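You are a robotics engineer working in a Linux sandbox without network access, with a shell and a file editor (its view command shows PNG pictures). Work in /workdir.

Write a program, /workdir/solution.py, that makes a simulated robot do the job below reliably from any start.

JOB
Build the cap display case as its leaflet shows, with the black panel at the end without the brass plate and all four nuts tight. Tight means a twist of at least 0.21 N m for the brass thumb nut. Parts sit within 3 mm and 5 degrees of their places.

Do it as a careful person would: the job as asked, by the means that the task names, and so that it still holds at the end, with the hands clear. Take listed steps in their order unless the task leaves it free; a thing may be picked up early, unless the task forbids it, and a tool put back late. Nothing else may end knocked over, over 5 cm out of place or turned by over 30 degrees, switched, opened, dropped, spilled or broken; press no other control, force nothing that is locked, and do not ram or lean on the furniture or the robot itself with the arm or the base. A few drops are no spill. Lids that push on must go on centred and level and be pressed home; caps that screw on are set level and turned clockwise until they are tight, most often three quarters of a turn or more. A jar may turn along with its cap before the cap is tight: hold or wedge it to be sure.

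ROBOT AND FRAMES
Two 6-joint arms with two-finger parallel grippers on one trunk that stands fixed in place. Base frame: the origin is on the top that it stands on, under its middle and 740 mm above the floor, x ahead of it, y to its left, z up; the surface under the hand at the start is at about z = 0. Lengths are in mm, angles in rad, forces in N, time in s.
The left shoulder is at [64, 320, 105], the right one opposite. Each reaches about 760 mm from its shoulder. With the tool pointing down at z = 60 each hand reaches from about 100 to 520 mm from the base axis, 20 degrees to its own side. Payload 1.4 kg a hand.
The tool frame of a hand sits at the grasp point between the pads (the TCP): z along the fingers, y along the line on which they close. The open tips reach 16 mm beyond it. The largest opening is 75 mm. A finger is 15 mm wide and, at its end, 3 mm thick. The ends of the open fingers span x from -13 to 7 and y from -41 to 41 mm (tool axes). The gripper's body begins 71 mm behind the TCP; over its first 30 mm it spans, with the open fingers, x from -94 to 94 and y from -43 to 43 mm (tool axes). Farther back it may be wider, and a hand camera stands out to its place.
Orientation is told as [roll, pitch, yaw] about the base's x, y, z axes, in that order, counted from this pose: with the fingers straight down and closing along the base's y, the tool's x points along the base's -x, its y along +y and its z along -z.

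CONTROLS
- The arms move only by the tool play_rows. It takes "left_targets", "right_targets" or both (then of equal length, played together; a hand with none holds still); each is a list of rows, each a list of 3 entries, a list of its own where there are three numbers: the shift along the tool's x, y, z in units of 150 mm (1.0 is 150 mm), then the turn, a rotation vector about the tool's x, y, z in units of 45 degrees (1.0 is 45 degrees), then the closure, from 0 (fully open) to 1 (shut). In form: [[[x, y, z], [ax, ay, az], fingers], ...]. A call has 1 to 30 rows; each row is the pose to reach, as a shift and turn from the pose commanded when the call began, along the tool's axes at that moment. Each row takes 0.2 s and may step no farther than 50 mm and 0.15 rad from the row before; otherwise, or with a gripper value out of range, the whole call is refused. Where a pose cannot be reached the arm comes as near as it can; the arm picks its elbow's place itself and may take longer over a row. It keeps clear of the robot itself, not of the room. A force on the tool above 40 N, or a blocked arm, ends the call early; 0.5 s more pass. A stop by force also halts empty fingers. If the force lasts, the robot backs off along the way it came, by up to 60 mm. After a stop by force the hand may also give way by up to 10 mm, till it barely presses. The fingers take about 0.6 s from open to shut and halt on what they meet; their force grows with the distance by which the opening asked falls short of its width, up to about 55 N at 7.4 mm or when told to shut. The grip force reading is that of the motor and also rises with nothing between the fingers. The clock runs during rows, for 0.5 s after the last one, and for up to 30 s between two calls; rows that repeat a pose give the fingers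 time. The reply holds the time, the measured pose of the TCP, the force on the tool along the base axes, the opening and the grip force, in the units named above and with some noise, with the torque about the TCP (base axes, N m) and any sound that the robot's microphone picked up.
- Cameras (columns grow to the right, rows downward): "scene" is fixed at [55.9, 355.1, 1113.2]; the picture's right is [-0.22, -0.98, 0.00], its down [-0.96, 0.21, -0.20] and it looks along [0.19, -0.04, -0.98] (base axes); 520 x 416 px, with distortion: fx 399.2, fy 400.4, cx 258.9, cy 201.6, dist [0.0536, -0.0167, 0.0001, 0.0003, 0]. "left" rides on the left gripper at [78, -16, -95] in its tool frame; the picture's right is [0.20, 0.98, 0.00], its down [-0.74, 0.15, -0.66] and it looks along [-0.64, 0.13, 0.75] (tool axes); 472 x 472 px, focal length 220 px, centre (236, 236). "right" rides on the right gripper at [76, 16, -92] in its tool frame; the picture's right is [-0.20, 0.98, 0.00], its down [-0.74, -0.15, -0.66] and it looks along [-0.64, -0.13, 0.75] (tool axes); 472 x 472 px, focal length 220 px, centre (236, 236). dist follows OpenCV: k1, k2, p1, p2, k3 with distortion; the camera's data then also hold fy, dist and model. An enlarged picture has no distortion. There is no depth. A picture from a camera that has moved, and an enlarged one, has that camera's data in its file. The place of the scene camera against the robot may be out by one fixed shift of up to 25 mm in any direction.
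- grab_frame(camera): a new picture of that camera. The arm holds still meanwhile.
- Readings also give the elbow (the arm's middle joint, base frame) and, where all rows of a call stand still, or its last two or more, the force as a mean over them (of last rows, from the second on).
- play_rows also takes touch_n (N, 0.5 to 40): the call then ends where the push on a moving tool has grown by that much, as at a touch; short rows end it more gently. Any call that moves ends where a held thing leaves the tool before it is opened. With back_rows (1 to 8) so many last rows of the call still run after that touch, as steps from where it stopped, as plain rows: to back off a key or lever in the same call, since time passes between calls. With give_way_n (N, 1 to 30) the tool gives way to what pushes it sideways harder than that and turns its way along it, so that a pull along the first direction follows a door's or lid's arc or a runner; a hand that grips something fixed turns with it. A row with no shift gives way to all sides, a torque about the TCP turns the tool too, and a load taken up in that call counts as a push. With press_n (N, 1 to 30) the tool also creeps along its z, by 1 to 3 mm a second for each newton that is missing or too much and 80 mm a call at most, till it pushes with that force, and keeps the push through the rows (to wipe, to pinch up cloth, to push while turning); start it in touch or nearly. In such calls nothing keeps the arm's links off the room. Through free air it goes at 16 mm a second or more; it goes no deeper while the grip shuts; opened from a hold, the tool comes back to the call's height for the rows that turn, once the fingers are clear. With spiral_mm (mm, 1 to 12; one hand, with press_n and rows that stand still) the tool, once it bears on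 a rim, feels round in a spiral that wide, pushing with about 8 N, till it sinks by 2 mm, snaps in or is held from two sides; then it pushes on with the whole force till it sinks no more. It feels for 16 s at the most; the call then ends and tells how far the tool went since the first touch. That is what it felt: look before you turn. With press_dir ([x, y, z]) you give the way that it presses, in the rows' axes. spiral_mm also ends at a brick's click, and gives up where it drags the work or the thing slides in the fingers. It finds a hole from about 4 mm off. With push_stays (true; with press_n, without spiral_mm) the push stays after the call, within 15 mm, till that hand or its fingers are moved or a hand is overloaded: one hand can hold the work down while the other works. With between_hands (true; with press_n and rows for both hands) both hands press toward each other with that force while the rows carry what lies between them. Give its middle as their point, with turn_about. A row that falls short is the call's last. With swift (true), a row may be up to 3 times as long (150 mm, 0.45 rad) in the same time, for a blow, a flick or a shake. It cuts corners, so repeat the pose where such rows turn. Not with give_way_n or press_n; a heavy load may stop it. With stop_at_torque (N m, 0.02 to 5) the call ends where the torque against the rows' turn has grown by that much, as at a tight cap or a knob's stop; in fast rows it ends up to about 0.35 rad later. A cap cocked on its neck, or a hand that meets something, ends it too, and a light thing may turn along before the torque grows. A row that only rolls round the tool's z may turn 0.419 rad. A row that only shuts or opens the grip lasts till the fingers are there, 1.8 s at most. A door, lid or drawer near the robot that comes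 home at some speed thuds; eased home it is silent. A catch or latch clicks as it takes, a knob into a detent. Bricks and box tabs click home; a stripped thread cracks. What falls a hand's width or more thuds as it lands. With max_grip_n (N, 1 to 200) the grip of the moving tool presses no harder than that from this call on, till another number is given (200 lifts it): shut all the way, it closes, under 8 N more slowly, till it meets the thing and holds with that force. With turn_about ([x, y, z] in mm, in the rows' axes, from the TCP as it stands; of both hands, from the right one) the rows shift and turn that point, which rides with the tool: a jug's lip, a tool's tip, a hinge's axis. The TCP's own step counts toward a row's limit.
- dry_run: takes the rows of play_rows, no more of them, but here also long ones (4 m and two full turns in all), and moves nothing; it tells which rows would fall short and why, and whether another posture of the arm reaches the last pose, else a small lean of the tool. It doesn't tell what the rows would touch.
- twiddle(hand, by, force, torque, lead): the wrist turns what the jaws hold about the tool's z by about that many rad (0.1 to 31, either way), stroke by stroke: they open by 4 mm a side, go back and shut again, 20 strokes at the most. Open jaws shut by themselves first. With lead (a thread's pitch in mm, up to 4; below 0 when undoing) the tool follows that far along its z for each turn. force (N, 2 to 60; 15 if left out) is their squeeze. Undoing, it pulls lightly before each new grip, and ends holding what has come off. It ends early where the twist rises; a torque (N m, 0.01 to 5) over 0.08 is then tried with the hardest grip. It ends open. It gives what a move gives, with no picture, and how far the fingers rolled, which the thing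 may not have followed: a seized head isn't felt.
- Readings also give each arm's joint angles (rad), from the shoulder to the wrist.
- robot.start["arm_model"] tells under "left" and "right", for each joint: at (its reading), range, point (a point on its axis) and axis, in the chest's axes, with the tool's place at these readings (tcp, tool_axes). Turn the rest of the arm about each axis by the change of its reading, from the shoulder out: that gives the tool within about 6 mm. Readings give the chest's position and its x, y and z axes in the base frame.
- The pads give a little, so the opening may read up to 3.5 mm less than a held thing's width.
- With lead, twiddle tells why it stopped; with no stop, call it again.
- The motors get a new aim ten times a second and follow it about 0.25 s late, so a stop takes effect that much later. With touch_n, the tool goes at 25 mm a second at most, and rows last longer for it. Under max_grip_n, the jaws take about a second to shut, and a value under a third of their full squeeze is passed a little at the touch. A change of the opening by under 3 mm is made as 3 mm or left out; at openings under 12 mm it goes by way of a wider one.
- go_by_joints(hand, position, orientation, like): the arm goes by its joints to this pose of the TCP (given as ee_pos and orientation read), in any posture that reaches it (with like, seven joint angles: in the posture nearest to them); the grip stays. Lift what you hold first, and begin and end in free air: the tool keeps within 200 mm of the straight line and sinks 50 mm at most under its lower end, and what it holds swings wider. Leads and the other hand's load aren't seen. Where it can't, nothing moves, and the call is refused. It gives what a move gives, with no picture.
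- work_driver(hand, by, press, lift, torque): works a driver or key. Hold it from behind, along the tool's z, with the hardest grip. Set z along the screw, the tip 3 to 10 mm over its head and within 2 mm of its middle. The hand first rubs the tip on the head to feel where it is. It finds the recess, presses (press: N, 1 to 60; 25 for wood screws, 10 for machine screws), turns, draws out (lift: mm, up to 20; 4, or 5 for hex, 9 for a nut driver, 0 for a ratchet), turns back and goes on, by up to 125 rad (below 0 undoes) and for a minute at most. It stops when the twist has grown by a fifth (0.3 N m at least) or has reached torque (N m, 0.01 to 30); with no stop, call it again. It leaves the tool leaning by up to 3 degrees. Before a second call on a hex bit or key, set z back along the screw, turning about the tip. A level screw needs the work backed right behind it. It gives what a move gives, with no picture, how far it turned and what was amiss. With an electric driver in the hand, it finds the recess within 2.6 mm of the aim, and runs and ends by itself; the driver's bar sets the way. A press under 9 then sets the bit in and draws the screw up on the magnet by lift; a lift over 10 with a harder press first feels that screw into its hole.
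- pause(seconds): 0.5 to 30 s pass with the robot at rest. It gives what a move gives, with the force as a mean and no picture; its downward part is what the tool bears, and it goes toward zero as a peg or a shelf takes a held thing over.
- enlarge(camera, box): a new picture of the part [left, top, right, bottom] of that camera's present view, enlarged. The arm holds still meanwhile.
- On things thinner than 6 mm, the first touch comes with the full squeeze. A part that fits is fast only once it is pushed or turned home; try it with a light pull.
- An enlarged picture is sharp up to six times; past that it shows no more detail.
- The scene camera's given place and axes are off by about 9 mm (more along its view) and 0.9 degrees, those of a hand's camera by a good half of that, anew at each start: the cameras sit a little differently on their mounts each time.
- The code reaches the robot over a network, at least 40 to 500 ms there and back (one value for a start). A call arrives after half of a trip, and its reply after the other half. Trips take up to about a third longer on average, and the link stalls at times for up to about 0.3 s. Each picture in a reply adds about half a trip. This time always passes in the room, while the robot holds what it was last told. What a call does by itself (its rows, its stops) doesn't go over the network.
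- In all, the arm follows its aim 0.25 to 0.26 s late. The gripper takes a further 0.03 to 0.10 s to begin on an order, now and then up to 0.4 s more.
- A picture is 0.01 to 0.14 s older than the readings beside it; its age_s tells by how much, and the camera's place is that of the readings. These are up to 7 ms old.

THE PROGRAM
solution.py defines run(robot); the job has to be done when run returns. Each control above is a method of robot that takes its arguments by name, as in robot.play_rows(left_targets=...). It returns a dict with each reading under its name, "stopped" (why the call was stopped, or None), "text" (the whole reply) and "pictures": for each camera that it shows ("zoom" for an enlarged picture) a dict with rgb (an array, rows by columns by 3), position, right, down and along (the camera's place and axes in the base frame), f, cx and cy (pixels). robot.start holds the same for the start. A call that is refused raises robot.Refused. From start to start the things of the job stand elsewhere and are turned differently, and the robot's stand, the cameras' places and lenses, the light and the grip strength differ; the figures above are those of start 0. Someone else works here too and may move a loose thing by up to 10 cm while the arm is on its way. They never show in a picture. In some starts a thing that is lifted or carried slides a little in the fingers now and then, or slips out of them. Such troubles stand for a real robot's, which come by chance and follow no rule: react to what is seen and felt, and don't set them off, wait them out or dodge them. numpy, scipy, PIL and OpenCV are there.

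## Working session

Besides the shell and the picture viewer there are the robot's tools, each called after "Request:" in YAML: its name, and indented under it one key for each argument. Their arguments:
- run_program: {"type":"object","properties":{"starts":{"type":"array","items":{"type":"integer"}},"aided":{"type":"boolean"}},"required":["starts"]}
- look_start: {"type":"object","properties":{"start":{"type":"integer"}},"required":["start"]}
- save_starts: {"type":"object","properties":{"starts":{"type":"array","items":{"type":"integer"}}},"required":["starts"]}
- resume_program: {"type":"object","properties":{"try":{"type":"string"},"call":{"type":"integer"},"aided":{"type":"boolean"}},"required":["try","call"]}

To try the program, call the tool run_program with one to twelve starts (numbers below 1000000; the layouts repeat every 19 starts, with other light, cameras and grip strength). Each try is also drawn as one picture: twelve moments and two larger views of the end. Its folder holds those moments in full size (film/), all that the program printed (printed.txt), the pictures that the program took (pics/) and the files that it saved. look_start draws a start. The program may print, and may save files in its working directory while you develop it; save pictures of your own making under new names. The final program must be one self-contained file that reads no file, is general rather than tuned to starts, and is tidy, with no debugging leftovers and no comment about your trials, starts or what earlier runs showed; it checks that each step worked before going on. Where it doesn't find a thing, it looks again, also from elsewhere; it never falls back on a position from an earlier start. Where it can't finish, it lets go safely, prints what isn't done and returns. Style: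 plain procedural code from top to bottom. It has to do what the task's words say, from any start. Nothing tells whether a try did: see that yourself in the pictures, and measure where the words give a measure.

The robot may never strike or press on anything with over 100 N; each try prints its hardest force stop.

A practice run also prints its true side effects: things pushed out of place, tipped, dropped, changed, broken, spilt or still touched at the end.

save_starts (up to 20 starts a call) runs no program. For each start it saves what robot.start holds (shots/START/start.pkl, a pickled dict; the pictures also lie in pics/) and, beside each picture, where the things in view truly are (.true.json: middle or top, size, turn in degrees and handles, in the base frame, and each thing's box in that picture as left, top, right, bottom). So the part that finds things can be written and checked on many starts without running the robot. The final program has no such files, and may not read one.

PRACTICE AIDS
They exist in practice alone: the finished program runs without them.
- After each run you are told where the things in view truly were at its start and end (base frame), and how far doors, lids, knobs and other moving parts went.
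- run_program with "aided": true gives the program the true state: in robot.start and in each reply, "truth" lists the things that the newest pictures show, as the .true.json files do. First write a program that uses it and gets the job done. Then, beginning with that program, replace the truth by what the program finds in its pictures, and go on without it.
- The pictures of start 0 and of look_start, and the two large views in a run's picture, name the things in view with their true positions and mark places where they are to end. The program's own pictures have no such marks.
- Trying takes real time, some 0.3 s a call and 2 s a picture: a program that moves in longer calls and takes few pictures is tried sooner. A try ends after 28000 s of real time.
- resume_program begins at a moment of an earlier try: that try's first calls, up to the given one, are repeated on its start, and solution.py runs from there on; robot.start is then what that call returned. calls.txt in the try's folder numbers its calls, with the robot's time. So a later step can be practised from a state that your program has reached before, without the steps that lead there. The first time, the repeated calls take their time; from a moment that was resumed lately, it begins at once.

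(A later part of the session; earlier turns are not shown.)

```bash
cd /workdir && cat src/p8.py
```

```text
# ---------------------------------------------------------------- taking and putting

def tops_but(job, thing):
    return np.vstack([apply(other['pose'], other['kind']['tops']) for other in job['things'] if other is not thing])


def close_in(arm, goal):
    """Comes down the last stretch with open fingers."""
    glide(arm, up(14) @ goal, 10, rest=1)
    trim(arm)
    settle(arm, goal, 1.2)


def hover(arm, thing, grasp, opening):
    """Brings the open hand over a thing for a last look that it is still there."""
    kind = thing['kind']
    set_grip(arm, opening)
    go_to(arm, up(45) @ thing['pose'] @ grasp)
    shot = shoot(arm, portions(kind, thing['pose']))
    doubt = [*np.divide(kind['lean'], 6), 0.01, 1.2, 1.2, 0.2]
    T, agree = best_fit([shot], dict(kind, changes=[LATTICE]), thing['pose'], doubt, (6, 4, 3, 2, 1.5))
    check('hover', kind, T, agree, [shot], thing['pose'])
    if agree < kind['sure'] - 0.15:
        raise Trouble(f"the {kind['name']} is no longer in its place")
    thing['pose'] = T


def holds(arm, width):
    return arm['grip'] == 1 and max(width - 4.5, 0.8) < arm['width'] < width + 2


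def check_hold(arm, kind):
    if not holds(arm, kind['width']):
        log('WIDTH', arm['width'])
        raise Trouble(f"the {kind['name']} is not in the fingers")


def grip_thing(arm, thing, grasp):
    hover(arm, thing, grasp, thing['kind']['opening'])
    close_in(arm, thing['pose'] @ grasp)
    set_grip(arm, 0)
    log('gripped', arm['width'], six_of(inv(thing['pose'] @ grasp) @ tool_now(arm)) * [57, 57, 57, 1, 1, 1])
    check_hold(arm, thing['kind'])


def take(arm, thing, grasp):
    """Grips a thing and lifts it off."""
    kind = thing['kind']
    grip_thing(arm, thing, grasp)
    arm['thing'], arm['held'], arm['taken at'] = thing, inv(grasp), thing['pose'] @ grasp
    arm['bias'] = arm['bias'] + give(arm, arm['aim'], apply(arm['held'], kind['box'].mean(0)), [0, 0, kind['weight']])
    glide(arm, up(30) @ arm['taken at'], 6, rest=1)
    log('lifted', (tool_now(arm) - tool_aim(arm))[:3, 3], arm['force'], arm['width'])
    check_hold(arm, kind)
    trim(arm)


def let_go(arm, opening):
    relax(arm)
    set_grip(arm, opening)
    arm['thing'] = None
    glide(arm, up(30) @ tool_aim(arm), 8)


def haul(arm, goal):
    """Pulls what the fingers hold along the table, leading the joints more and more till it follows."""
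    for _ in range(30):
        left = (goal - tool_now(arm))[:2, 3]
        if norm(left) < 3.5:
            return
        if norm(arm['force']) > 28:
            break
        trim(arm, 1)
        arm['aim'] = arm['q']
        glide(arm, shift(*-left * max(1 - 18 / norm(left), 0), 0) @ goal, 8, rest=1)
    log('haul', left, tool_now(arm)[2, 3] - goal[2, 3], arm['bias'] * 1000, arm['force'], arm['torque'])
    raise Trouble('it does not slide')


def shot_at_case(job, arm, close_ups):
    """A shot whose camera's place is put right by where the case shows in it, and how well the case agrees."""
    shot, case = shoot(arm, close_ups), job['case']['pose']
    seen, agree = best_fit([shot], job['case']['kind'], case, [0.002] * 3 + [1.2] * 3, (5, 3, 2, 1.5))
    check('case_' + arm['hand'], job['case']['kind'], seen, agree, [shot], case)
    return dict(shot, eye=case @ inv(seen) @ shot['eye']), agree


def fit_load(shots, kind, tool, held):
    """The pose of a held thing, which may have slid down or pivoted between the pads, and its agreement."""
    slides = [up(-z) for z in np.arange(0, min(np.ptp(kind['box'][:, 2]) / 3, 36), 4)]
    pivots = [inv(held) @ pivoted(np.eye(4), angle * DEG) @ held for angle in (-4, 4, -8, 8)]
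    best, T, agree = tool @ held, None, -1
    for changes in slides, pivots:
        for guess in [best @ change for change in changes]:
            seen, share, _ = fit(shots, kind['shape'], guess, [0.02] * 3 + [2] * 3, (8, 5, 3, 2, 1.5))
            if share > agree + 0.015:
                best, T, agree = guess, seen, share
    return T, agree


def look_at_load(job, arm, targets):
    """Finds how the arm holds its load, as the hands' cameras show it against the case.
    A nut is too well hidden for the other hand's camera."""
    kind, guess = arm['thing']['kind'], tool_now(arm) @ arm['held']
    close_ups = [target + corners((-20, 20), (-20, 20), (-15, 25)) for target in targets] + portions(kind, guess)
    arms = [arm] if kind is NUT else [arm, job[OTHER[arm['hand']]]]
    shots, case_agrees = zip(*[shot_at_case(job, each, close_ups) for each in arms])
    T, agree = fit_load(shots, kind, tool_now(arm), arm['held'])
    check('held', kind, T, agree, shots, guess, held=arm['held'])
    if len(arms) > 1 and max(case_agrees) < 0.3:
        raise Trouble('the plinth is no longer in its place')
    if agree < 0.35:
        raise Trouble(f"the {kind['name']} is not to be seen in the fingers")
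    arm['held'] = inv(tool_now(arm)) @ T


def hold_over(arm, seat, height):
    """Holds the load still at a height over its seat."""
    go_to(arm, up(height + 4) @ seat @ inv(arm['held']))
    trim(arm)
    settle(arm, up(height) @ seat @ inv(arm['held']), 2)
    check_hold(arm, arm['thing']['kind'])


def bring_over(job, arm, seat, entry, tips):
    """Brings the load to just over entry, with a look at it from higher up and another from there.
    Gives the tool's pose with the load seated, and its tips in the tool's frame."""
    gaps = [gap for gap in range(14, 33, 2) if leeway(arm, up(entry + gap + 4) @ seat @ inv(arm['held'])) > 0.01]
    for gap in gaps[-1:] + [8]:
        hold_over(arm, seat, entry + gap)
        look_at_load(job, arm, apply(up(entry) @ seat, tips))
    return seat @ inv(arm['held']), apply(arm['held'], tips)


def off_line(arm, seated, tips):
    """How far these points of the tool are, at the most, beside their places when the tool is at seated."""
    return norm((apply(tool_now(arm), tips) - apply(seated, tips))[:, :2]).max()


def height_over(arm, seated, tips):
    """How high these points of the tool are over their places when the tool is at seated."""
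    return (apply(tool_now(arm), tips) - apply(seated, tips))[:, 2]


def displaced(seated, tips, moves):
    """The tool's pose seated, changed so that its points tips make these moves (as nearly as they can)."""
    points = apply(seated, tips)
    middle, moves = points.mean(0), np.broadcast_to(moves, points.shape)
    levers = np.vstack([np.cross(lever, np.eye(3)) for lever in points - middle])
    turn = np.linalg.lstsq(levers, (moves - moves.mean(0)).ravel(), rcond=None)[0]
    return shift(*middle + moves.mean(0)) @ pose(rot(turn)) @ shift(*-middle) @ seated


def stir(arm, seated, tips, radius):
    """Presses the held thing down lightly, moves it round in a circle and turns it to and fro."""
    level, middle = up(height_over(arm, seated, tips).mean() - 1.5) @ seated, apply(seated, tips).mean(0)
    twist, path = radius / (norm(tips - tips.mean(0)).max() + 60), []
    for turn in np.linspace(0, 4 * np.pi, 26):
        part = min(turn / 2, 1, 2 * np.pi - turn / 2)
        move = flat(*(middle + rz(turn) @ [radius * part, 0, 0])[:2], part * twist * np.sin(1.5 * turn))
        path.append(joints_for(arm, move @ shift(*-middle[:2], 0) @ level))
    play(arm, path, give(arm, arm['q'], tips.mean(0), [0, 0, -3.5]))


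def lower(arm, seated, tips, low, patience=5):
    """Lowers the held thing to at most low over its seat, stirring it where it stalls.  Tells whether it got there."""
    stalls = 0
    while True:
        height = height_over(arm, seated, tips).max()
        log('lower %.1f' % height, (apply(tool_now(arm), tips) - apply(seated, tips)).round(1).tolist()[:2], arm['force'], arm['width'])
        if off_line(arm, seated, tips) > 8:
            return False
        if height < low:
            return True
        glide(arm, up(max(height - 24, low - 6)) @ seated, 3 if height < low + 10 else 5, rest=1)
        if height_over(arm, seated, tips).max() > max(height - 1.5, low):
            stalls += 1
            if stalls > patience:
                return False
            log('STIR', stalls, height_over(arm, seated, tips))
            stir(arm, seated, tips, 2 + stalls)


def feed(arm, seated, tips, entry, depth):
    """Lowers the load by depth onto the rod or peg that ends at entry; where it stalls, tries a little beside."""
    ahead = rz(yaw_of(seated @ pose(DOWN)))
    for aside in (-0.3, 0), (-1.8, 0), (1.2, 0), (-0.5, 1.3), (-0.5, -1.3), (-3.3, 0), (2.7, 0):
        beside = shift(*ahead @ [*aside, 0]) @ seated
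        settle(arm, up(entry + 3) @ beside, 0.5 if len(tips) == 1 else 1, tips)
        if lower(arm, beside, tips, entry - depth, 1):
            return
        log('PECK', aside)
    raise Trouble('it does not go on')


def thread_panel(arm, seated, tips, entry):
    """Feeds a panel's far corner into its slot, and then the near one."""
    along = seated[:3, :3] @ (tips[0] - tips[1]) / norm(tips[0] - tips[1])
    axes = np.array([along, np.cross([0, 0, 1], along), [0, 0, 1]])

    def corners_now():
        return (apply(tool_now(arm), tips) - apply(seated, tips)) @ axes.T - [0, 0, entry]

    def held_at(ahead, sides, heights):
        return displaced(seated, tips, np.c_[[ahead] * 2, sides, np.add(heights, entry)] @ axes)

    def sweep(ahead, swings, heights):
        turns = np.linspace(0, 2 * np.pi, int(4 * max(swings)) + 5)
        play(arm, [joints_for(arm, held_at(ahead, np.sin(turn) * np.array(swings), heights)) for turn in turns])

    def drops(corner, ahead, sides, heights):
        glide(arm, held_at(ahead, sides, heights), 3, rest=1)
        log('corner', corner, sides, corners_now().round(1).tolist(), arm['force'])
        if corners_now()[corner, 2] > -3.5:
            sweep(ahead, (5 - 5 * corner, 5), heights)
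            log('swept', corners_now().round(1).tolist(), arm['force'])
        return corners_now()[corner, 2] < -3.5

    for ahead, side in (-1, 0), (-2, 0), (-3, 1.2), (-3, -1.2):
        settle(arm, held_at(ahead, (side, side), (3, 14)), 0.6, tips[:1])
        if drops(0, ahead, (side, side), (-8, 3)):
            break
    else:
        raise Trouble('the panel does not go into its far slot')
    for side in 0, 0, 1.2, -1.2:
        glide(arm, held_at(1, (0, side), (-9, 4)), 3)
        sweep(3.5, (2.5, 0), (-9, 4))
        ahead, far_side, _ = corners_now()[0]
        log('pushed', corners_now().round(1).tolist(), arm['force'])
        settle(arm, held_at(ahead, (far_side, side), (-9, 3)), 0.7, tips[1:])
        if drops(1, ahead + 2, (far_side, side), (-13, -8)):
            return
    raise Trouble('the panel does not go into its near slot')


def thread(job, arm, seat, entry, tips):
    """Brings the load's tips onto their rods or into their slots, which begin at entry over the seat,
    and a low thing all the way down, a tall one half way."""
    seated, spots = bring_over(job, arm, seat, entry, tips)
    if len(tips) == 2:
        thread_panel(arm, seated, spots, entry)
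    else:
        feed(arm, seated, spots, entry, 4.5)
    if not lower(arm, seated, spots, entry / 2 + 4 if entry > 50 else 4.5):
        raise Trouble('it does not go down')
    if entry > 50:
        look_at_load(job, arm, apply(up(entry) @ seat, tips))
        log('half way %.1f' % off_line(arm, seat @ inv(arm['held']), apply(arm['held'], tips)))
        if off_line(arm, seat @ inv(arm['held']), apply(arm['held'], tips)) > 6.5:
            raise Trouble('it has gone down beside its place')


def keep_trying(arm, action):
    """Does something with the load in the hand, again where it fails while the load is still there."""
    for left in 3, 2, 1, 0:
        try:
            return action()
        except Trouble as trouble:
            log('AGAIN', trouble)
            if not left or not holds(arm, arm['thing']['kind']['width']):
                raise


def carry(job, arm, thing, seat, lift, entry, tips):
    """Takes a thing and puts it at seat.  Its points tips have to be threaded from entry over the seat on."""
    kind, tops = thing['kind'], tops_but(job, thing)
    worth, grasp, seat = choose_grasp(arm, kind, thing['pose'], seat, tops, lift, entry + 8)
    log('grasp', kind['name'], '%.2f tilt %.0f' % (worth, np.arccos(-grasp[2, 2]) / DEG), apply(grasp, PADS))
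    take(arm, thing, grasp)
    tips = tips[np.argsort(-apply(arm['held'], tips)[:, 2])]
    keep_trying(arm, lambda: thread(job, arm, seat, entry, tips) if entry else hold_over(arm, seat, 8))
    thing['pose'], arm['thing'] = seat, None
    angle = ease_of_putting(arm, kind, seat @ inv(arm['held']), tops, entry + 8)[1]
    if angle:
        set_grip(arm, 0, 10)
        glide(arm, pivoted(tool_aim(arm), angle), 8, rest=2)
        set_grip(arm, 0)
        arm['held'] = inv(pivoted(inv(arm['held']), angle))
    down = lower(arm, seat @ inv(arm['held']), apply(arm['held'], tips), 4.5)
    log('DOWN' if down else 'NOT DOWN')
    let_go(arm, kind['opening'])


def set_again(job, arm, thing, seat, tips):
    """Takes a tall thing that is on its rod or in its slots already, turns it true and sets it down."""
    kind, yaw = thing['kind'], yaw_of(thing['pose'])
    seat = flat(*seat[:2, 3], yaw - wrap(yaw - yaw_of(seat), 2 * np.pi / kind['fold']), seat[2, 3])
    grasp = choose_grasp(arm, dict(kind, fold=1), thing['pose'], seat, tops_but(job, thing), 30, 30)[1]
    take(arm, thing, grasp)
    glide(arm, up(30) @ seat @ grasp, 6, rest=1)
    thing['pose'], arm['thing'] = seat, None
    lower(arm, seat @ grasp, apply(inv(grasp), tips), 4.5)
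    let_go(arm, kind['opening'])


def put_down(arm):
    """Sets what the hand still holds back where it was taken, as far down as it goes, and opens the hand.
    A thing that it has lost is taken to be under it."""
    thing = arm['thing']
    if thing and norm((tool_aim(arm) - arm['taken at'])[:2, 3]) > 12:
        if holds(arm, thing['kind']['width']):
            go_to(arm, up(60) @ arm['taken at'])
            trim(arm)
            settle(arm, up(55) @ arm['taken at'], 0.7)
        else:
            under = tool_now(arm) @ arm['held']
            thing['pose'] = flat(*under[:2, 3], yaw_of(under), thing['kind']['rests'])
    if thing and holds(arm, thing['kind']['width']):
        lower(arm, arm['taken at'], apply(arm['held'], [thing['kind']['box'].mean(0)]), 4.5)
    if arm['grip'] == 1:
        let_go(arm, min(arm['width'] + 20, 75))
    rise(arm)


def confirm(job, arm, thing):
    """Checks in a picture, and if in doubt in more, that a thing sits where it was put."""
    kind, seat = thing['kind'], thing['pose']

    def in_place(T):
        return norm((inv(seat) @ T)[:3, 3] * [kind['width'] > 5, 1, 1]) < 4
    shot, _ = shot_at_case(job, arm, portions(kind, seat))
    T, agree, _ = fit([shot], kind['shape'], seat, [0.004] * 3 + [1.5] * 3, (4, 3, 2, 1.5))
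    check('confirm', kind, T, agree, [shot], seat)
    if agree > kind['sure'] and in_place(T):
        return
    T = locate(arm, dict(kind, changes=[[up(z) for z in (4, 8, 12, 16)]]), seat, 8)
    if T is None or not in_place(T):
        thing['pose'] = seat if T is None else T
        raise Trouble(f"the {kind['name']} does not sit in its place")


# ---------------------------------------------------------------- screwing

def best_stroke(arm, seat, tops):
    """The tilt, and the first and last heading, with which the hand swings farthest round a rod."""
    headings = np.arctan2(*(seat[:3, 3] - shoulder(arm['hand']))[1::-1]) + np.arange(55, -56, -5) * DEG
    strokes = []
    for tilt in np.arange(15, 41, 5) * DEG:
        easy = [ease(arm, seat @ nut_grasp(tilt, heading), tops, 20) > 0.06 for heading in headings]
        labels, count = ndimage.label(easy)
        strokes += [(tilt, *headings[labels == k + 1][[0, -1]]) for k in range(count)]
    if not strokes:
        raise Trouble('the rod is out of reach')
    return max(strokes, key=lambda stroke: stroke[1] - stroke[2] - 0.6 * stroke[0])


def swing(arm, nut_place, tilt, start, end):
    """Swings the hand round the nut's axis from one heading to another."""
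    headings = np.linspace(start, end, int(abs(end - start) / 0.135) + 2)
    play(arm, [joints_for(arm, nut_place @ nut_grasp(tilt, heading)) for heading in [*headings[1:], end]])


def set_nut(job, arm, seat):
    """Sets the held nut on the tip of its rod and feels that the rod holds it sideways."""
    seated, tips = bring_over(job, arm, seat, ROD_TOP - seat[2, 3], np.zeros((1, 3)))
    feed(arm, seated, tips, ROD_TOP - seat[2, 3], 2.2)
    level, places = up(height_over(arm, seated, tips)[0]) @ seated, []
    for side in 7, -7, 0:
        glide(arm, level @ shift(0, side, 0), 4, rest=1)
        places.append(apply(tool_now(arm), tips)[0])
    log('captive', norm(places[0] - places[1]), np.array(places) - apply(seated, tips))
    if norm(places[0] - places[1]) > 8:
        raise Trouble('the nut does not sit on its rod')


def screw_down(arm, seat, turns, tilt, heading, first, last):
    """Turns a nut down its rod, about so many turns: in whole strokes with a light grip, then bit by bit
    till the twist says that it is tight."""
    while turns > -THREAD_TURNS - 1:
        place, near_end = up(max(turns, 0)) @ seat, turns < 0.9
        set_grip(arm, 0, 200 if near_end else 15)
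        check_hold(arm, NUT)
        headings = np.linspace(heading, last, int((heading - last) / (7 * DEG)) + 2 if near_end else 2)
        for start, end in zip(headings, headings[1:]):
            turns -= (start - end) / (2 * np.pi)
            swing(arm, place, tilt, start, end)
            log('twist %.2f' % turns, arm['torque'][2], arm['width'])
            if near_end and arm['torque'][2] > 0.46:
                return
        set_grip(arm, 38)
        swing(arm, place, tilt, last, first)
        trim(arm, 0.4)
        heading = first
    raise Trouble('the nut does not get tight')
```

```bash
cd /workdir && cat src/p9.py; cat lab.py tmp/t4.py tmp/v.py tmp/ed.py mk.sh
```

```text
# ---------------------------------------------------------------- finding the parts

PLINTH_AREA, LID_AREA = (220, 430, 60, 400, 0, 0), (200, 460, -260, 160, 0, 0)
POST_AREA, BLOCK_AREA = (20, 450, 400, 780, 0, 0), (280, 680, 420, 800, 0, 0)
PANEL_AREA, NUT_AREA = (180, 500, 300, 680, 0, 0), (60, 660, -440, 140, 0, 0)


def parts(job, kind, built=False):
    return [thing for thing in job['things'] if thing['kind'] is kind and thing['built'] == built]


def learn_errors(job, hand):
    """Finds the plinth and learns an arm's errors from pictures of it."""
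    for guess in candidates(job, PLINTH, [PLINTH_AREA], 1):
        arm, points = alone(job, hand), apply(guess, corners((-150, 0, 150), (-100, 0, 100), (PLINTH_TOP,)))
        shots = look_round(arm, points, 20, portions(PLINTH, guess))
        case = calibrate(arm, shots, guess)
        log('cal', hand, np.array(DEV['cal']), guess[:2, 3], yaw_of(guess) / DEG, None if case is None else np.r_[case[:2, 3], yaw_of(case) / DEG], arm['fault'][:6])
        if case is None: keep('cal_' + hand, shots)  # dev
        if case is not None:
            arm['lookouts'] = lookouts(arm)
            return case
    raise Trouble('the plinth is not to be seen clearly')


def plate_end(arm, case):
    """Tells at which end of the plinth the brass plate is: -1 for the near one, 1 for the far one."""
    spots = apply(case, corners((-164.5,), np.linspace(-60, 60, 25), (11, 15, 19)))
    sights = np.array([inv(eye @ case)[:3, 3] for eye in arm['lookouts'][1]]) - [-164.5, 0, 15]
    facing, shots = np.maximum(-sights[:, 0], 0) / norm(sights), []
    for _ in range(3):
        shots += look_round(arm, spots, 3, favour=facing ** 3)
        yellow, known = top_view(shots, NUT['tint'], spots.reshape(25, 3, 3))
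        contrast = yellow[7:18].mean() - (yellow[:4].mean() + yellow[21:].mean()) / 2
        log('plate', contrast, known.mean())
        keep('plate', shots)
        if known.all() and contrast > 0.1:
            return -1
    if not known.all():
        raise Trouble("the plinth's end is not to be seen")
    return 1


def get_ready(job):
    """Learns the errors of both arms and of the scene camera, and where the plinth is."""
    left, right = job['left'], job['right']
    for arm in left, right:
        if 'lookouts' not in arm:
            play(arm, [arm['q'] - [0, 0.5 * part, 0, 0, 0, 0] for part in eased(8)])
            restart_command(arm)
            arm['lookouts'] = lookouts(arm)
    case = job['case']['pose'] = learn_errors(job, 'left')
    DEV['frame'] = case.copy()
    job['plate'] = plate_end(left, case)
    shots = overview(job, PLINTH, near(case, 40))
    for guess in likely_places(shots, PLINTH, near(case, 70), 1):
        seen, agree, _ = fit(shots, PLINTH['shape'], guess, [0.015, 0.015, 0.05, 10, 10, 25], (14, 10, 7, 5, 3, 2))
        check('scene', PLINTH, seen, agree, shots, case)
        if agree > 0.3:
            job['scene camera'] = case @ inv(seen) @ job['scene camera']
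    right['fault'][:6] = six_of(case @ inv(learn_errors(job, 'right')) @ nudge(right['fault'][:6]))
    right['lookouts'] = lookouts(right)


def find_case(job):
    """Looks where the plinth is now, and takes all that is on it to have moved along."""
    before = job['case']['pose']
    T = search(job, job['case']['kind'], 1, [PLINTH_AREA], [before])[0]
    for thing in job['things']:
        if thing['built'] or (abs((inv(before) @ thing['pose'])[:2, 3]) < (164, 116)).all():
            thing['pose'] = flat(*T[:2, 3], yaw_of(T)) @ inv(before) @ thing['pose']


def find(job, kind, count, home, allowed=lambda T: True):
    """Finds those of so many parts that are not built in yet."""
    last, built = ([thing['pose'] for thing in parts(job, kind, state)] for state in (False, True))
    found = search(job, kind, count - len(built), [home], last, built, allowed)
    job['things'] = [thing for thing in job['things'] if thing['kind'] is not kind or thing['built']]
    job['things'] += [dict(kind=kind, pose=T, built=False) for T in found]


def find_posts(job):
    find(job, POST, 4, POST_AREA)


def find_block(job):
    find(job, BLOCK, 1, BLOCK_AREA)


def find_panels(job):
    """Finds the long panels first, and then the small ones in the other slots of the same rack."""
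    find(job, LONG, 2, PANEL_AREA)
    longs = [panel['pose'] for panel in parts(job, LONG)]

    def fits(T):
        (x, _), gap = (inv(longs[0]) @ T)[:2, 3], min(abs((inv(long) @ T)[1, 3]) for long in longs)
        in_rack = gap > 20 and abs(x) < 20 and abs(wrap(yaw_of(T) - yaw_of(longs[0]), np.pi)) < 0.07
        return in_rack or T[2, 3] > PLINTH_TOP + PANEL_HEIGHT - 5
    for kind in SHORT, BLACK:
        find(job, kind, 1, near(longs[0], 140), fits)


def find_lid(job):
    find(job, LID, 1, LID_AREA)
    lid_moved(job)


def the_lid(job):
    return next(thing for thing in job['things'] if thing['kind'] is LID)


def find_nuts(job):
    find(job, NUT, 4, NUT_AREA, lambda T: norm((T - the_lid(job)['pose'])[:2, 3]) > 25)


def find_parts(job):
    for finder in find_posts, find_block, find_panels, find_lid, find_nuts:
        finder(job)


# ---------------------------------------------------------------- making room

WORK_PLACE, LID_PLACE = flat(301, 99, 13 * DEG), flat(352, -156, 8 * DEG)


def on_lid(lid_pose, nut):
    """Whether a nut lies on the lid, clear of its knob and its holes."""
    x, y, z = (inv(lid_pose) @ nut['pose'])[:3, 3]
    return abs(x) < 120 and abs(y) < 85 and z > -5 and np.hypot(x, y) > 55


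def on_rod(job, nut, rod):
    x, y, z = (inv(job['case']['pose']) @ nut['pose'])[:3, 3]
    return np.hypot(x - rod[0], y - rod[1]) < 4.5 and z > POST_TOP - 5


def gather_nuts(job):
    """Lays the nuts on the lid, which will bring them within the left hand's reach."""
    lid, nuts = the_lid(job)['pose'], parts(job, NUT)
    places = [lid @ shift(*spot) for spot in corners((-60, 60), (-48, 48), (LID_THICK,))]
    for nut in nuts:
        if not on_lid(lid, nut) and not any(on_rod(job, nut, rod) for rod in RODS):
            place = max(places, key=lambda T: min(min(norm((T - other['pose'])[:2, 3]), 60) for other in nuts))
            worth = {hand: choose_grasp(job[hand], NUT, nut['pose'], place, tops_but(job, nut), 60, 8)[0] for hand in SIDE}
            carry(job, alone(job, max(worth, key=worth.get)), nut, place, 60, 0, np.zeros((1, 3)))


def lid_moved(job):
    """Takes the nuts on the lid to have come along with it since this was last done."""
    now = the_lid(job)['pose']
    for nut in parts(job, NUT):
        if on_lid(job['lid pose'], nut):
            nut['pose'] = now @ inv(job['lid pose']) @ nut['pose']
    job['lid pose'] = now


def slide_lid(job):
    """Slides the lid, with the nuts on it, out of the plinth's way."""
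    gather_nuts(job)
    arm, lid = alone(job, 'right'), the_lid(job)
    grasp = choose_grasp(arm, dict(LID, fold=1), lid['pose'], LID_PLACE, tops_but(job, lid), 40, 40)[1]
    grip_thing(arm, lid, grasp)
    haul(arm, pose(lid['pose'][:3, :3], LID_PLACE[:3, 3]) @ grasp)
    glide(arm, LID_PLACE @ grasp, 8, rest=1)
    let_go(arm, LID['opening'])
    T = locate(arm, LID, LID_PLACE)
    lid['pose'] = LID_PLACE if T is None else T
    lid_moved(job)
    if T is None:
        raise Trouble('the lid is not where it was slid to')


def drag_plinth(job, handle, thickness, move):
    """Drags the plinth by its peg or a rod; handle is the point of it for the pads."""
    arm, case = alone(job, 'left'), job['case']
    start, way, tops = apply(case['pose'], handle), np.arctan2(move[1], move[0]), tops_but(job, case)

    def grip_with(tilt, side):
        return pointing(start, tilt * DEG, way + side * DEG) @ shift(*-PADS)

    def worth(choice):
        eases = [ease(arm, shift(*part * move, 0) @ grip_with(*choice), tops, 50) for part in (0, 0.5, 1.1)]
        return min(*eases, 0.15) - choice[0] / 1000 - abs(abs(choice[1]) - 90) / 1000
    grip = grip_with(*max(itertools.product((0, 10, 20, 30), (-120, -90, -60, 60, 90, 120)), key=worth))
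    log('drag', handle, move, 'tilt', np.arccos(-grip[2, 2]) / DEG, ease(arm, grip, tops, 50), ease(arm, shift(*move, 0) @ grip, tops, 50))
    grasp = inv(case['pose']) @ grip
    hover(arm, case, grasp, 36)
    close_in(arm, case['pose'] @ grasp)
    set_grip(arm, 0)
    log('gripped', arm['width'])
    if not holds(arm, thickness):
        raise Trouble('the plinth is not in the fingers')
    haul(arm, shift(*move, 0) @ grip)
    lever = (start - case['pose'][:3, 3])[:2]
    turn = (lever[0] * move[1] - lever[1] * move[0]) / (135 ** 2 + lever @ lever)
    case['pose'] = flat(*apply(tool_now(arm), PADS)[:2], yaw_of(case['pose']) + turn) @ shift(-handle[0], -handle[1], 0)
    let_go(arm, 36)
    find_case(job)


def move_plinth(job):
    """Brings the plinth to where the left hand reaches all four rods from above."""
    pivot = np.array([80.0, 54.0, 0.0])
    for _ in range(8):
        case = job['case']['pose']
        off, turn = (apply(WORK_PLACE, pivot) - apply(case, pivot))[:2], wrap(yaw_of(WORK_PLACE) - yaw_of(case))
        log('plinth', six_of(inv(WORK_PLACE) @ case) * [57, 57, 57, 1, 1, 1], off, turn / DEG)
        if norm(apply(case, PLINTH['tops'])[:, :2] - apply(WORK_PLACE, PLINTH['tops'])[:, :2]).max() < 9:
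            return
        if norm(off) > 6 + 60 * abs(turn):
            drag_plinth(job, (-job['plate'] * PEG_OFFSET, 0, 35), 12.0, off)
        else:
            rod = (*RODS[2], 118)
            turned = case @ shift(*pivot) @ flat(0, 0, turn) @ shift(*-pivot)
            drag_plinth(job, rod, 5.5, (apply(turned, rod) - apply(case, rod))[:2] + off)
    raise Trouble('the plinth does not come to a place where the arm reaches all of it')


# ---------------------------------------------------------------- building

WATCHING = {'left': pointing((320, 340, 260), 55 * DEG, -40 * DEG, -30 * DEG),
            'right': pointing((240, -170, 310), 55 * DEG, 70 * DEG)}


def build_in(job, hand, kind, seat, lift, entry, tips):
    """Puts a part at its seat on the plinth while the other hand's camera watches.
    One that is there already but not down is taken up again."""
    arm, seat, things = job[hand], job['case']['pose'] @ seat, parts(job, kind)
    stand_by(job[OTHER[hand]], WATCHING[OTHER[hand]])
    begun = [thing for thing in things if norm((thing['pose'] - seat)[:2, 3]) < 6]
    thing = max(begun or things,
                key=lambda thing: choose_grasp(arm, kind, thing['pose'], seat, tops_but(job, thing), lift, entry + 8)[0])
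    if begun and -5 < thing['pose'][2, 3] - seat[2, 3] < entry - 50:
        set_again(job, arm, thing, seat, np.array(tips, float))
    else:
        carry(job, arm, thing, seat, lift, entry, np.array(tips, float))
    confirm(job, arm, thing)
    thing['built'] = True


def add_to_case(job, edges, place):
    """Makes a part's edges count as the case's from now on."""
    kind = job['case']['kind']
    job['case']['kind'] = dict(kind, shape=joined(kind['shape'], edges, place))


def put_block(job):
    build_in(job, 'left', BLOCK, flat(-job['plate'] * PEG_OFFSET, 0, 0, PLINTH_TOP), 40, 18, [(0, 0, 0)])


def put_post(job, rod):
    build_in(job, 'left', POST, flat(*rod, 0, POST_TOP), 70, 142, [(0, 0, -POST_HEIGHT)])
    add_to_case(job, post_shape(2.0), (*rod, POST_TOP))


def put_panel(job, kind, seat):
    ends = corners((kind['box'][:, 0].min(), kind['box'][:, 0].max()), (0,), (-PANEL_HEIGHT,))
    build_in(job, 'left', kind, up(PLINTH_TOP + PANEL_HEIGHT) @ seat, 130, 120, ends)


def put_end_panel(job, kind):
    end = job['plate'] * (-1 if kind is BLACK else 1)
    put_panel(job, kind, flat(146 * end, 0, np.pi / 2))


def put_lid(job):
    gather_nuts(job)
    lift = max(170 - the_lid(job)['pose'][2, 3], 30)
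    build_in(job, 'right', LID, up(POST_TOP), lift, ROD_TOP - POST_TOP, [(*rod, 0) for rod in RODS])
    lid_moved(job)
    add_to_case(job, frame_shape(), (0, 0, POST_TOP))


def put_nut(job, rod):
    """Takes a nut from the lid, sets it on the rod and turns it tight.  One that is on the rod is turned on."""
    gather_nuts(job)
    arm, seat = alone(job, 'left'), flat(*apply(job['case']['pose'], (*rod, 0))[:2], 0, NUT_SEAT)
    nut = min(parts(job, NUT), key=lambda nut: norm((nut['pose'] - seat)[:3, 3]))
    tops = tops_but(job, nut)
    tilt, first, last = best_stroke(arm, seat, tops)
    heading = (2 * first + last) / 3
    grasp = nut_grasp(tilt, heading)
    log('stroke', np.array([tilt, heading, first, last]) / DEG)
    if on_rod(job, nut, rod):
        turns = 0.8
        set_grip(arm, NUT['opening'])
        go_to(arm, up(30) @ seat @ grasp)
        close_in(arm, up(turns) @ seat @ grasp)
    else:
        turns, places = THREAD_TURNS, [flat(*nut['pose'][:2, 3], turn, NUT_SEAT) for turn in np.linspace(-1.5, 1.5, 21)]
        nut['pose'] = max(places, key=lambda T: ease_of_taking(arm, NUT, T @ grasp, tops, 40) - abs(yaw_of(T)) / 50)
        take(arm, nut, grasp)
        keep_trying(arm, lambda: set_nut(job, arm, seat))
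    nut['pose'], arm['thing'] = seat, None
    screw_down(arm, seat, turns, tilt, heading, first, last)
    let_go(arm, NUT['opening'])
    confirm(job, arm, nut)
    nut['built'] = True


# ---------------------------------------------------------------- the job

def plan():
    """The steps in their order: what each does, its function and arguments, and how its parts are found again."""
    steps = [('finding the plinth', get_ready, (), ()), ('finding the parts', find_parts, (), ()),
             ('gathering the nuts', gather_nuts, (), (find_lid, find_nuts)),
             ('sliding the lid aside', slide_lid, (), (find_lid, find_nuts)),
             ('setting the plinth ready', move_plinth, (), (find_case,)),
             ('the cap block', put_block, (), (find_case, move_plinth, find_block))]
    steps += [(f'post {n}', put_post, (RODS[k],), (find_case, find_posts)) for n, k in enumerate((0, 3, 1, 2), 1)]
    steps += [(f"the {kind['name']}", put_end_panel, (kind,), (find_case, find_panels)) for kind in (SHORT, BLACK)]
    steps += [(f'long panel {n}', put_panel, (LONG, flat(0, y)), (find_case, find_panels)) for n, y in ((1, -98), (2, 98))]
    steps += [('the lid', put_lid, (), (find_case, find_lid, find_nuts)), ('finding the closed case', find_case, (), ())]
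    return steps + [(f'nut {n}', put_nut, (rod,), (find_case, find_nuts)) for n, rod in enumerate(RODS, 1)]


def failures(robot):
    return Trouble, robot.Refused, np.linalg.LinAlgError


def clear_hands(job):
    """Puts down what the hands hold and takes them out of the way."""
    for arm in job['left'], job['right']:
        for tries in range(4):
            try:
                arm['thing'] = arm['thing'] if tries < 2 else None
                put_down(arm)
                park(arm)
                break
            except failures(arm['robot']) as trouble:
                log('CLEAR', trouble)
                continue


def attempt(job, step, arguments, finders):
    """Does a step, looking anew after each failure.  Gives what went wrong in the end, or None."""
    problem = None
    for _ in range(5):
        try:
            for finder in finders if problem else ():
                finder(job)
            step(job, *arguments)
            return None
        except failures(job['left']['robot']) as trouble:
            log('TROUBLE', trouble)
            if DEV.get('halt') or problem == str(trouble) and 'not to be seen' in problem and 'fingers' not in problem: return str(trouble)  # dev
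            problem = str(trouble)
            clear_hands(job)
    return problem


def run(robot):
    robot = Proxy(robot)  # dev
    case = dict(kind=PLINTH, pose=None, built=True)  # dev
    #final case, scene = dict(kind=PLINTH, pose=None, built=True), robot.start['pictures']['scene']
    job = {} if RESUME else {'scene picture': robot.start['pictures']['scene'], 'left': new_arm(robot, 'left'), 'right': new_arm(robot, 'right'), 'case': case, 'things': [case], 'scene camera': camera_pose(robot.start['pictures']['scene'])}  # dev
    #final job = {'left': new_arm(robot, 'left'), 'right': new_arm(robot, 'right'), 'case': case, 'things': [case],
    #final        'scene picture': scene, 'scene camera': camera_pose(scene)}
    first = restore(job, robot)  # dev
    steps = plan()
    for k, (_, step, arguments, finders) in enumerate(steps):
        if k < first: continue  # dev
        log('STEP', k, steps[k][0])
        problem = attempt(job, step, arguments, finders)
        if problem:
            print(f"Not done: {', '.join(name for name, *_ in steps[k:])}; {problem}.")
            break
        checkpoint(job, k + 1)
    else:
        print('The case is built and its four nuts are tight.')
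    clear_hands(job)
    finish()
import sys,pickle,glob,time
sys.path.insert(0,'/workdir')
import numpy as np,cv2
from PIL import Image
np.set_printoptions(precision=2,suppress=True,linewidth=200)
def load_src(*names):
    g={}
    for n in names: exec(compile(open(f'/workdir/src/{n}.py').read(),f'/workdir/src/{n}.py','exec'),g)
    return g
def load(run):
    L=pickle.load(open(f'/workdir/runs/{run}/log.pkl','rb'))
    for l in L:
        for p in l['pics']: p['rgb']=cv2.imdecode(p['rgb'],1)
    return L
def bright(rgb,g=0.7): return np.ascontiguousarray((255*(rgb/255)**g).astype('uint8'))
def grid(ims,cols,out='/workdir/tmp/a.png',flip=True,scale=1):
    ims=[i if i.ndim==3 else np.dstack([i]*3) for i in ims]
    h=max(i.shape[0] for i in ims);w=max(i.shape[1] for i in ims)
    M=Image.new('RGB',(w*cols,h*((len(ims)+cols-1)//cols)))
    for k,i in enumerate(ims): M.paste(Image.fromarray(np.ascontiguousarray(i[::-1,::-1] if flip else i)),(k%cols*w,k//cols*h))
    if scale!=1: M=M.resize((int(M.width*scale),int(M.height*scale)),Image.LANCZOS)
    M.save(out)
RUNS=['010_start0','010_start8']+['011_start%d'%i for i in(1,3,4,9,11,17)]
def arms_shots(G,L,faults=None):
    arms={}
    for l in L:
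        h=l['hand']
        arm=arms.setdefault(h,dict(hand=h,lens=l['lens'],fault=np.zeros(18) if faults is None else faults[h],load=np.zeros((0,3))))
        arm['width']=l['width'];arm['q']=l['q'].copy();arm['q'][0]=l['motor']-.0023*l['way'][0]
        l['shot']=G['new_shot'](arm,l['pics'])
    return arms
def truths(L):
    t={}
    for l in L:
        for x in l['truth']:
            if all(np.hypot(*np.subtract(x['centre'],y['centre'])[:2])>3 for y in t.get(x['name'],[])): t.setdefault(x['name'],[]).append(x)
    return t
def overlay(G,shot,k,items,g=.7):
    p=shot['pictures'][k];im=bright(p['rgb'],g)
    for model,T in items:
        C=G['inv'](shot['eye'])@T;P,_=G['visible_edges'](model,G['inv'](C)[:3,3]);c=G['apply'](C,P)
        for u,v in np.round(G['project'](p,c[G['in_sight'](shot,c,p)])).astype(int): im[v,u]=(0,255,0)
    return im
def truth_map(G,t,case):
    p=t['case plinth'][0];M=case@G['inv'](G['flat'](p['centre'][0],p['centre'][1],np.radians(p['yaw']+90)))
    return lambda x,z=0.:M@G['flat'](x['centre'][0],x['centre'][1],np.radians(x['yaw']),z)

def unpack(f):
    d=pickle.load(open(f,'rb'))
    for s in d['shots']:
        for p in s['pictures']: p['rgb']=cv2.imdecode(p['rgb'],1)
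        h,w=s['pictures'][0]['rgb'].shape[:2]
        s['hidden']=np.unpackbits(s['hidden'])[:h*w].reshape(h,w)>0
    return d
ALL=('p1','dev','p2','p3','p4','p5','p6','p7','p8','p9')
import sys; sys.path.insert(0,'/workdir')
from lab import *
G=load_src(*ALL); globals().update(G)
def state(f): return load_state('/workdir/runs/'+f)[0]
if __name__=='__main__':
  import os
  for st in (3,6,7,9,10,11,12):
    job=state(f'027_start{st}/state6.pkl'); arm=job['left']; t0=time.time()
    print(st,'watch leeway',[round(leeway(job[h],WATCHING[h]),2) for h in SIDE],end=' ')
    out=[]
    for k in (0,3,1,2):
        seat=job['case']['pose']@flat(*RODS[k],0,POST_TOP)
        res=[(choose_grasp(arm,POST,t['pose'],seat,tops_but(job,t),70,150),t) for t in parts(job,POST)]
        (w,g,s),t=max(res,key=lambda r:r[0][0])
        e=ease_of_putting(arm,POST,s@g,tops_but(job,t),150)
        gaps=[gap for gap in range(14,33,2) if leeway(arm,up(142+gap+4)@s@g)>0.01]
        out.append('%.2f/t%.0f/z%.0f/p%.0f/g%s'%(w,np.arccos(-g[2,2])/DEG,apply(g,PADS)[2],e[1]/DEG,gaps[-1:]))
        t['pose']=s; t['built']=True
    for kind,seat in (SHORT,flat(-146,0,np.pi/2)),(BLACK,flat(146,0,np.pi/2)),(LONG,flat(0,-98)),(LONG,flat(0,98)):
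        seat=job['case']['pose']@up(143)@seat
        res=[(choose_grasp(arm,kind,t['pose'],seat,tops_but(job,t),130,128),t) for t in parts(job,kind)]
        (w,g,s),t=max(res,key=lambda r:r[0][0])
        gaps=[gap for gap in range(14,33,2) if leeway(arm,up(120+gap+4)@s@g)>0.01]
        out.append('%.2f/t%.0f/x%.0f/z%.0f/g%s'%(w,np.arccos(-g[2,2])/DEG,*apply(g,PADS)[[0,2]],gaps[-1:]))
        t['pose']=s; t['built']=True
    print(*out,'%.0fs'%(time.time()-t0))
import sys; sys.path.insert(0,'/workdir')
from lab import *
G=load_src(*ALL)
K=G['kinds']()
ims=[]
for f in sys.argv[1:]:
    d=unpack(f)
    for s in d['shots']:
        for k in range(len(s['pictures'])):
            ims.append(overlay(G,s,k,[(d.get('shape') or K.get(d['kind'],K['plinth'])['shape'],d['T'])]) if 'kind' in d else bright(s['pictures'][k]['rgb']))
grid(ims[:12],min(len(ims),3))
def sub(p,pairs):
    p='/workdir/src/'+p+'.py'; s=open(p).read()
    for a,b in pairs:
        assert s.count(a)==1,(p,a,s.count(a))
        s=s.replace(a,b)
    open(p,'w').write(s)
def cut(p,a,b,new):
    p='/workdir/src/'+p+'.py'; s=open(p).read(); i=s.index(a); j=s.index(b,i) if b else len(s)
    open(p,'w').write(s[:i]+new+s[j:])
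#!/bin/bash
# usage: mk.sh [state.pkl to resume from]
cd /workdir
{ cat src/p1.py; if [ -n "$1" ]; then echo "RESUME = '/workdir/runs/$1'"; else echo "RESUME = None"; fi; cat src/dev.py src/p2.py src/p3.py src/p4.py src/p5.py src/p6.py src/p7.py; [ -f src/p8.py ] && cat src/p8.py; cat src/p9.py; } > solution.py
python3 -c "import sys;sys.path.insert(0,'/workdir');import solution" && wc -l solution.py
```

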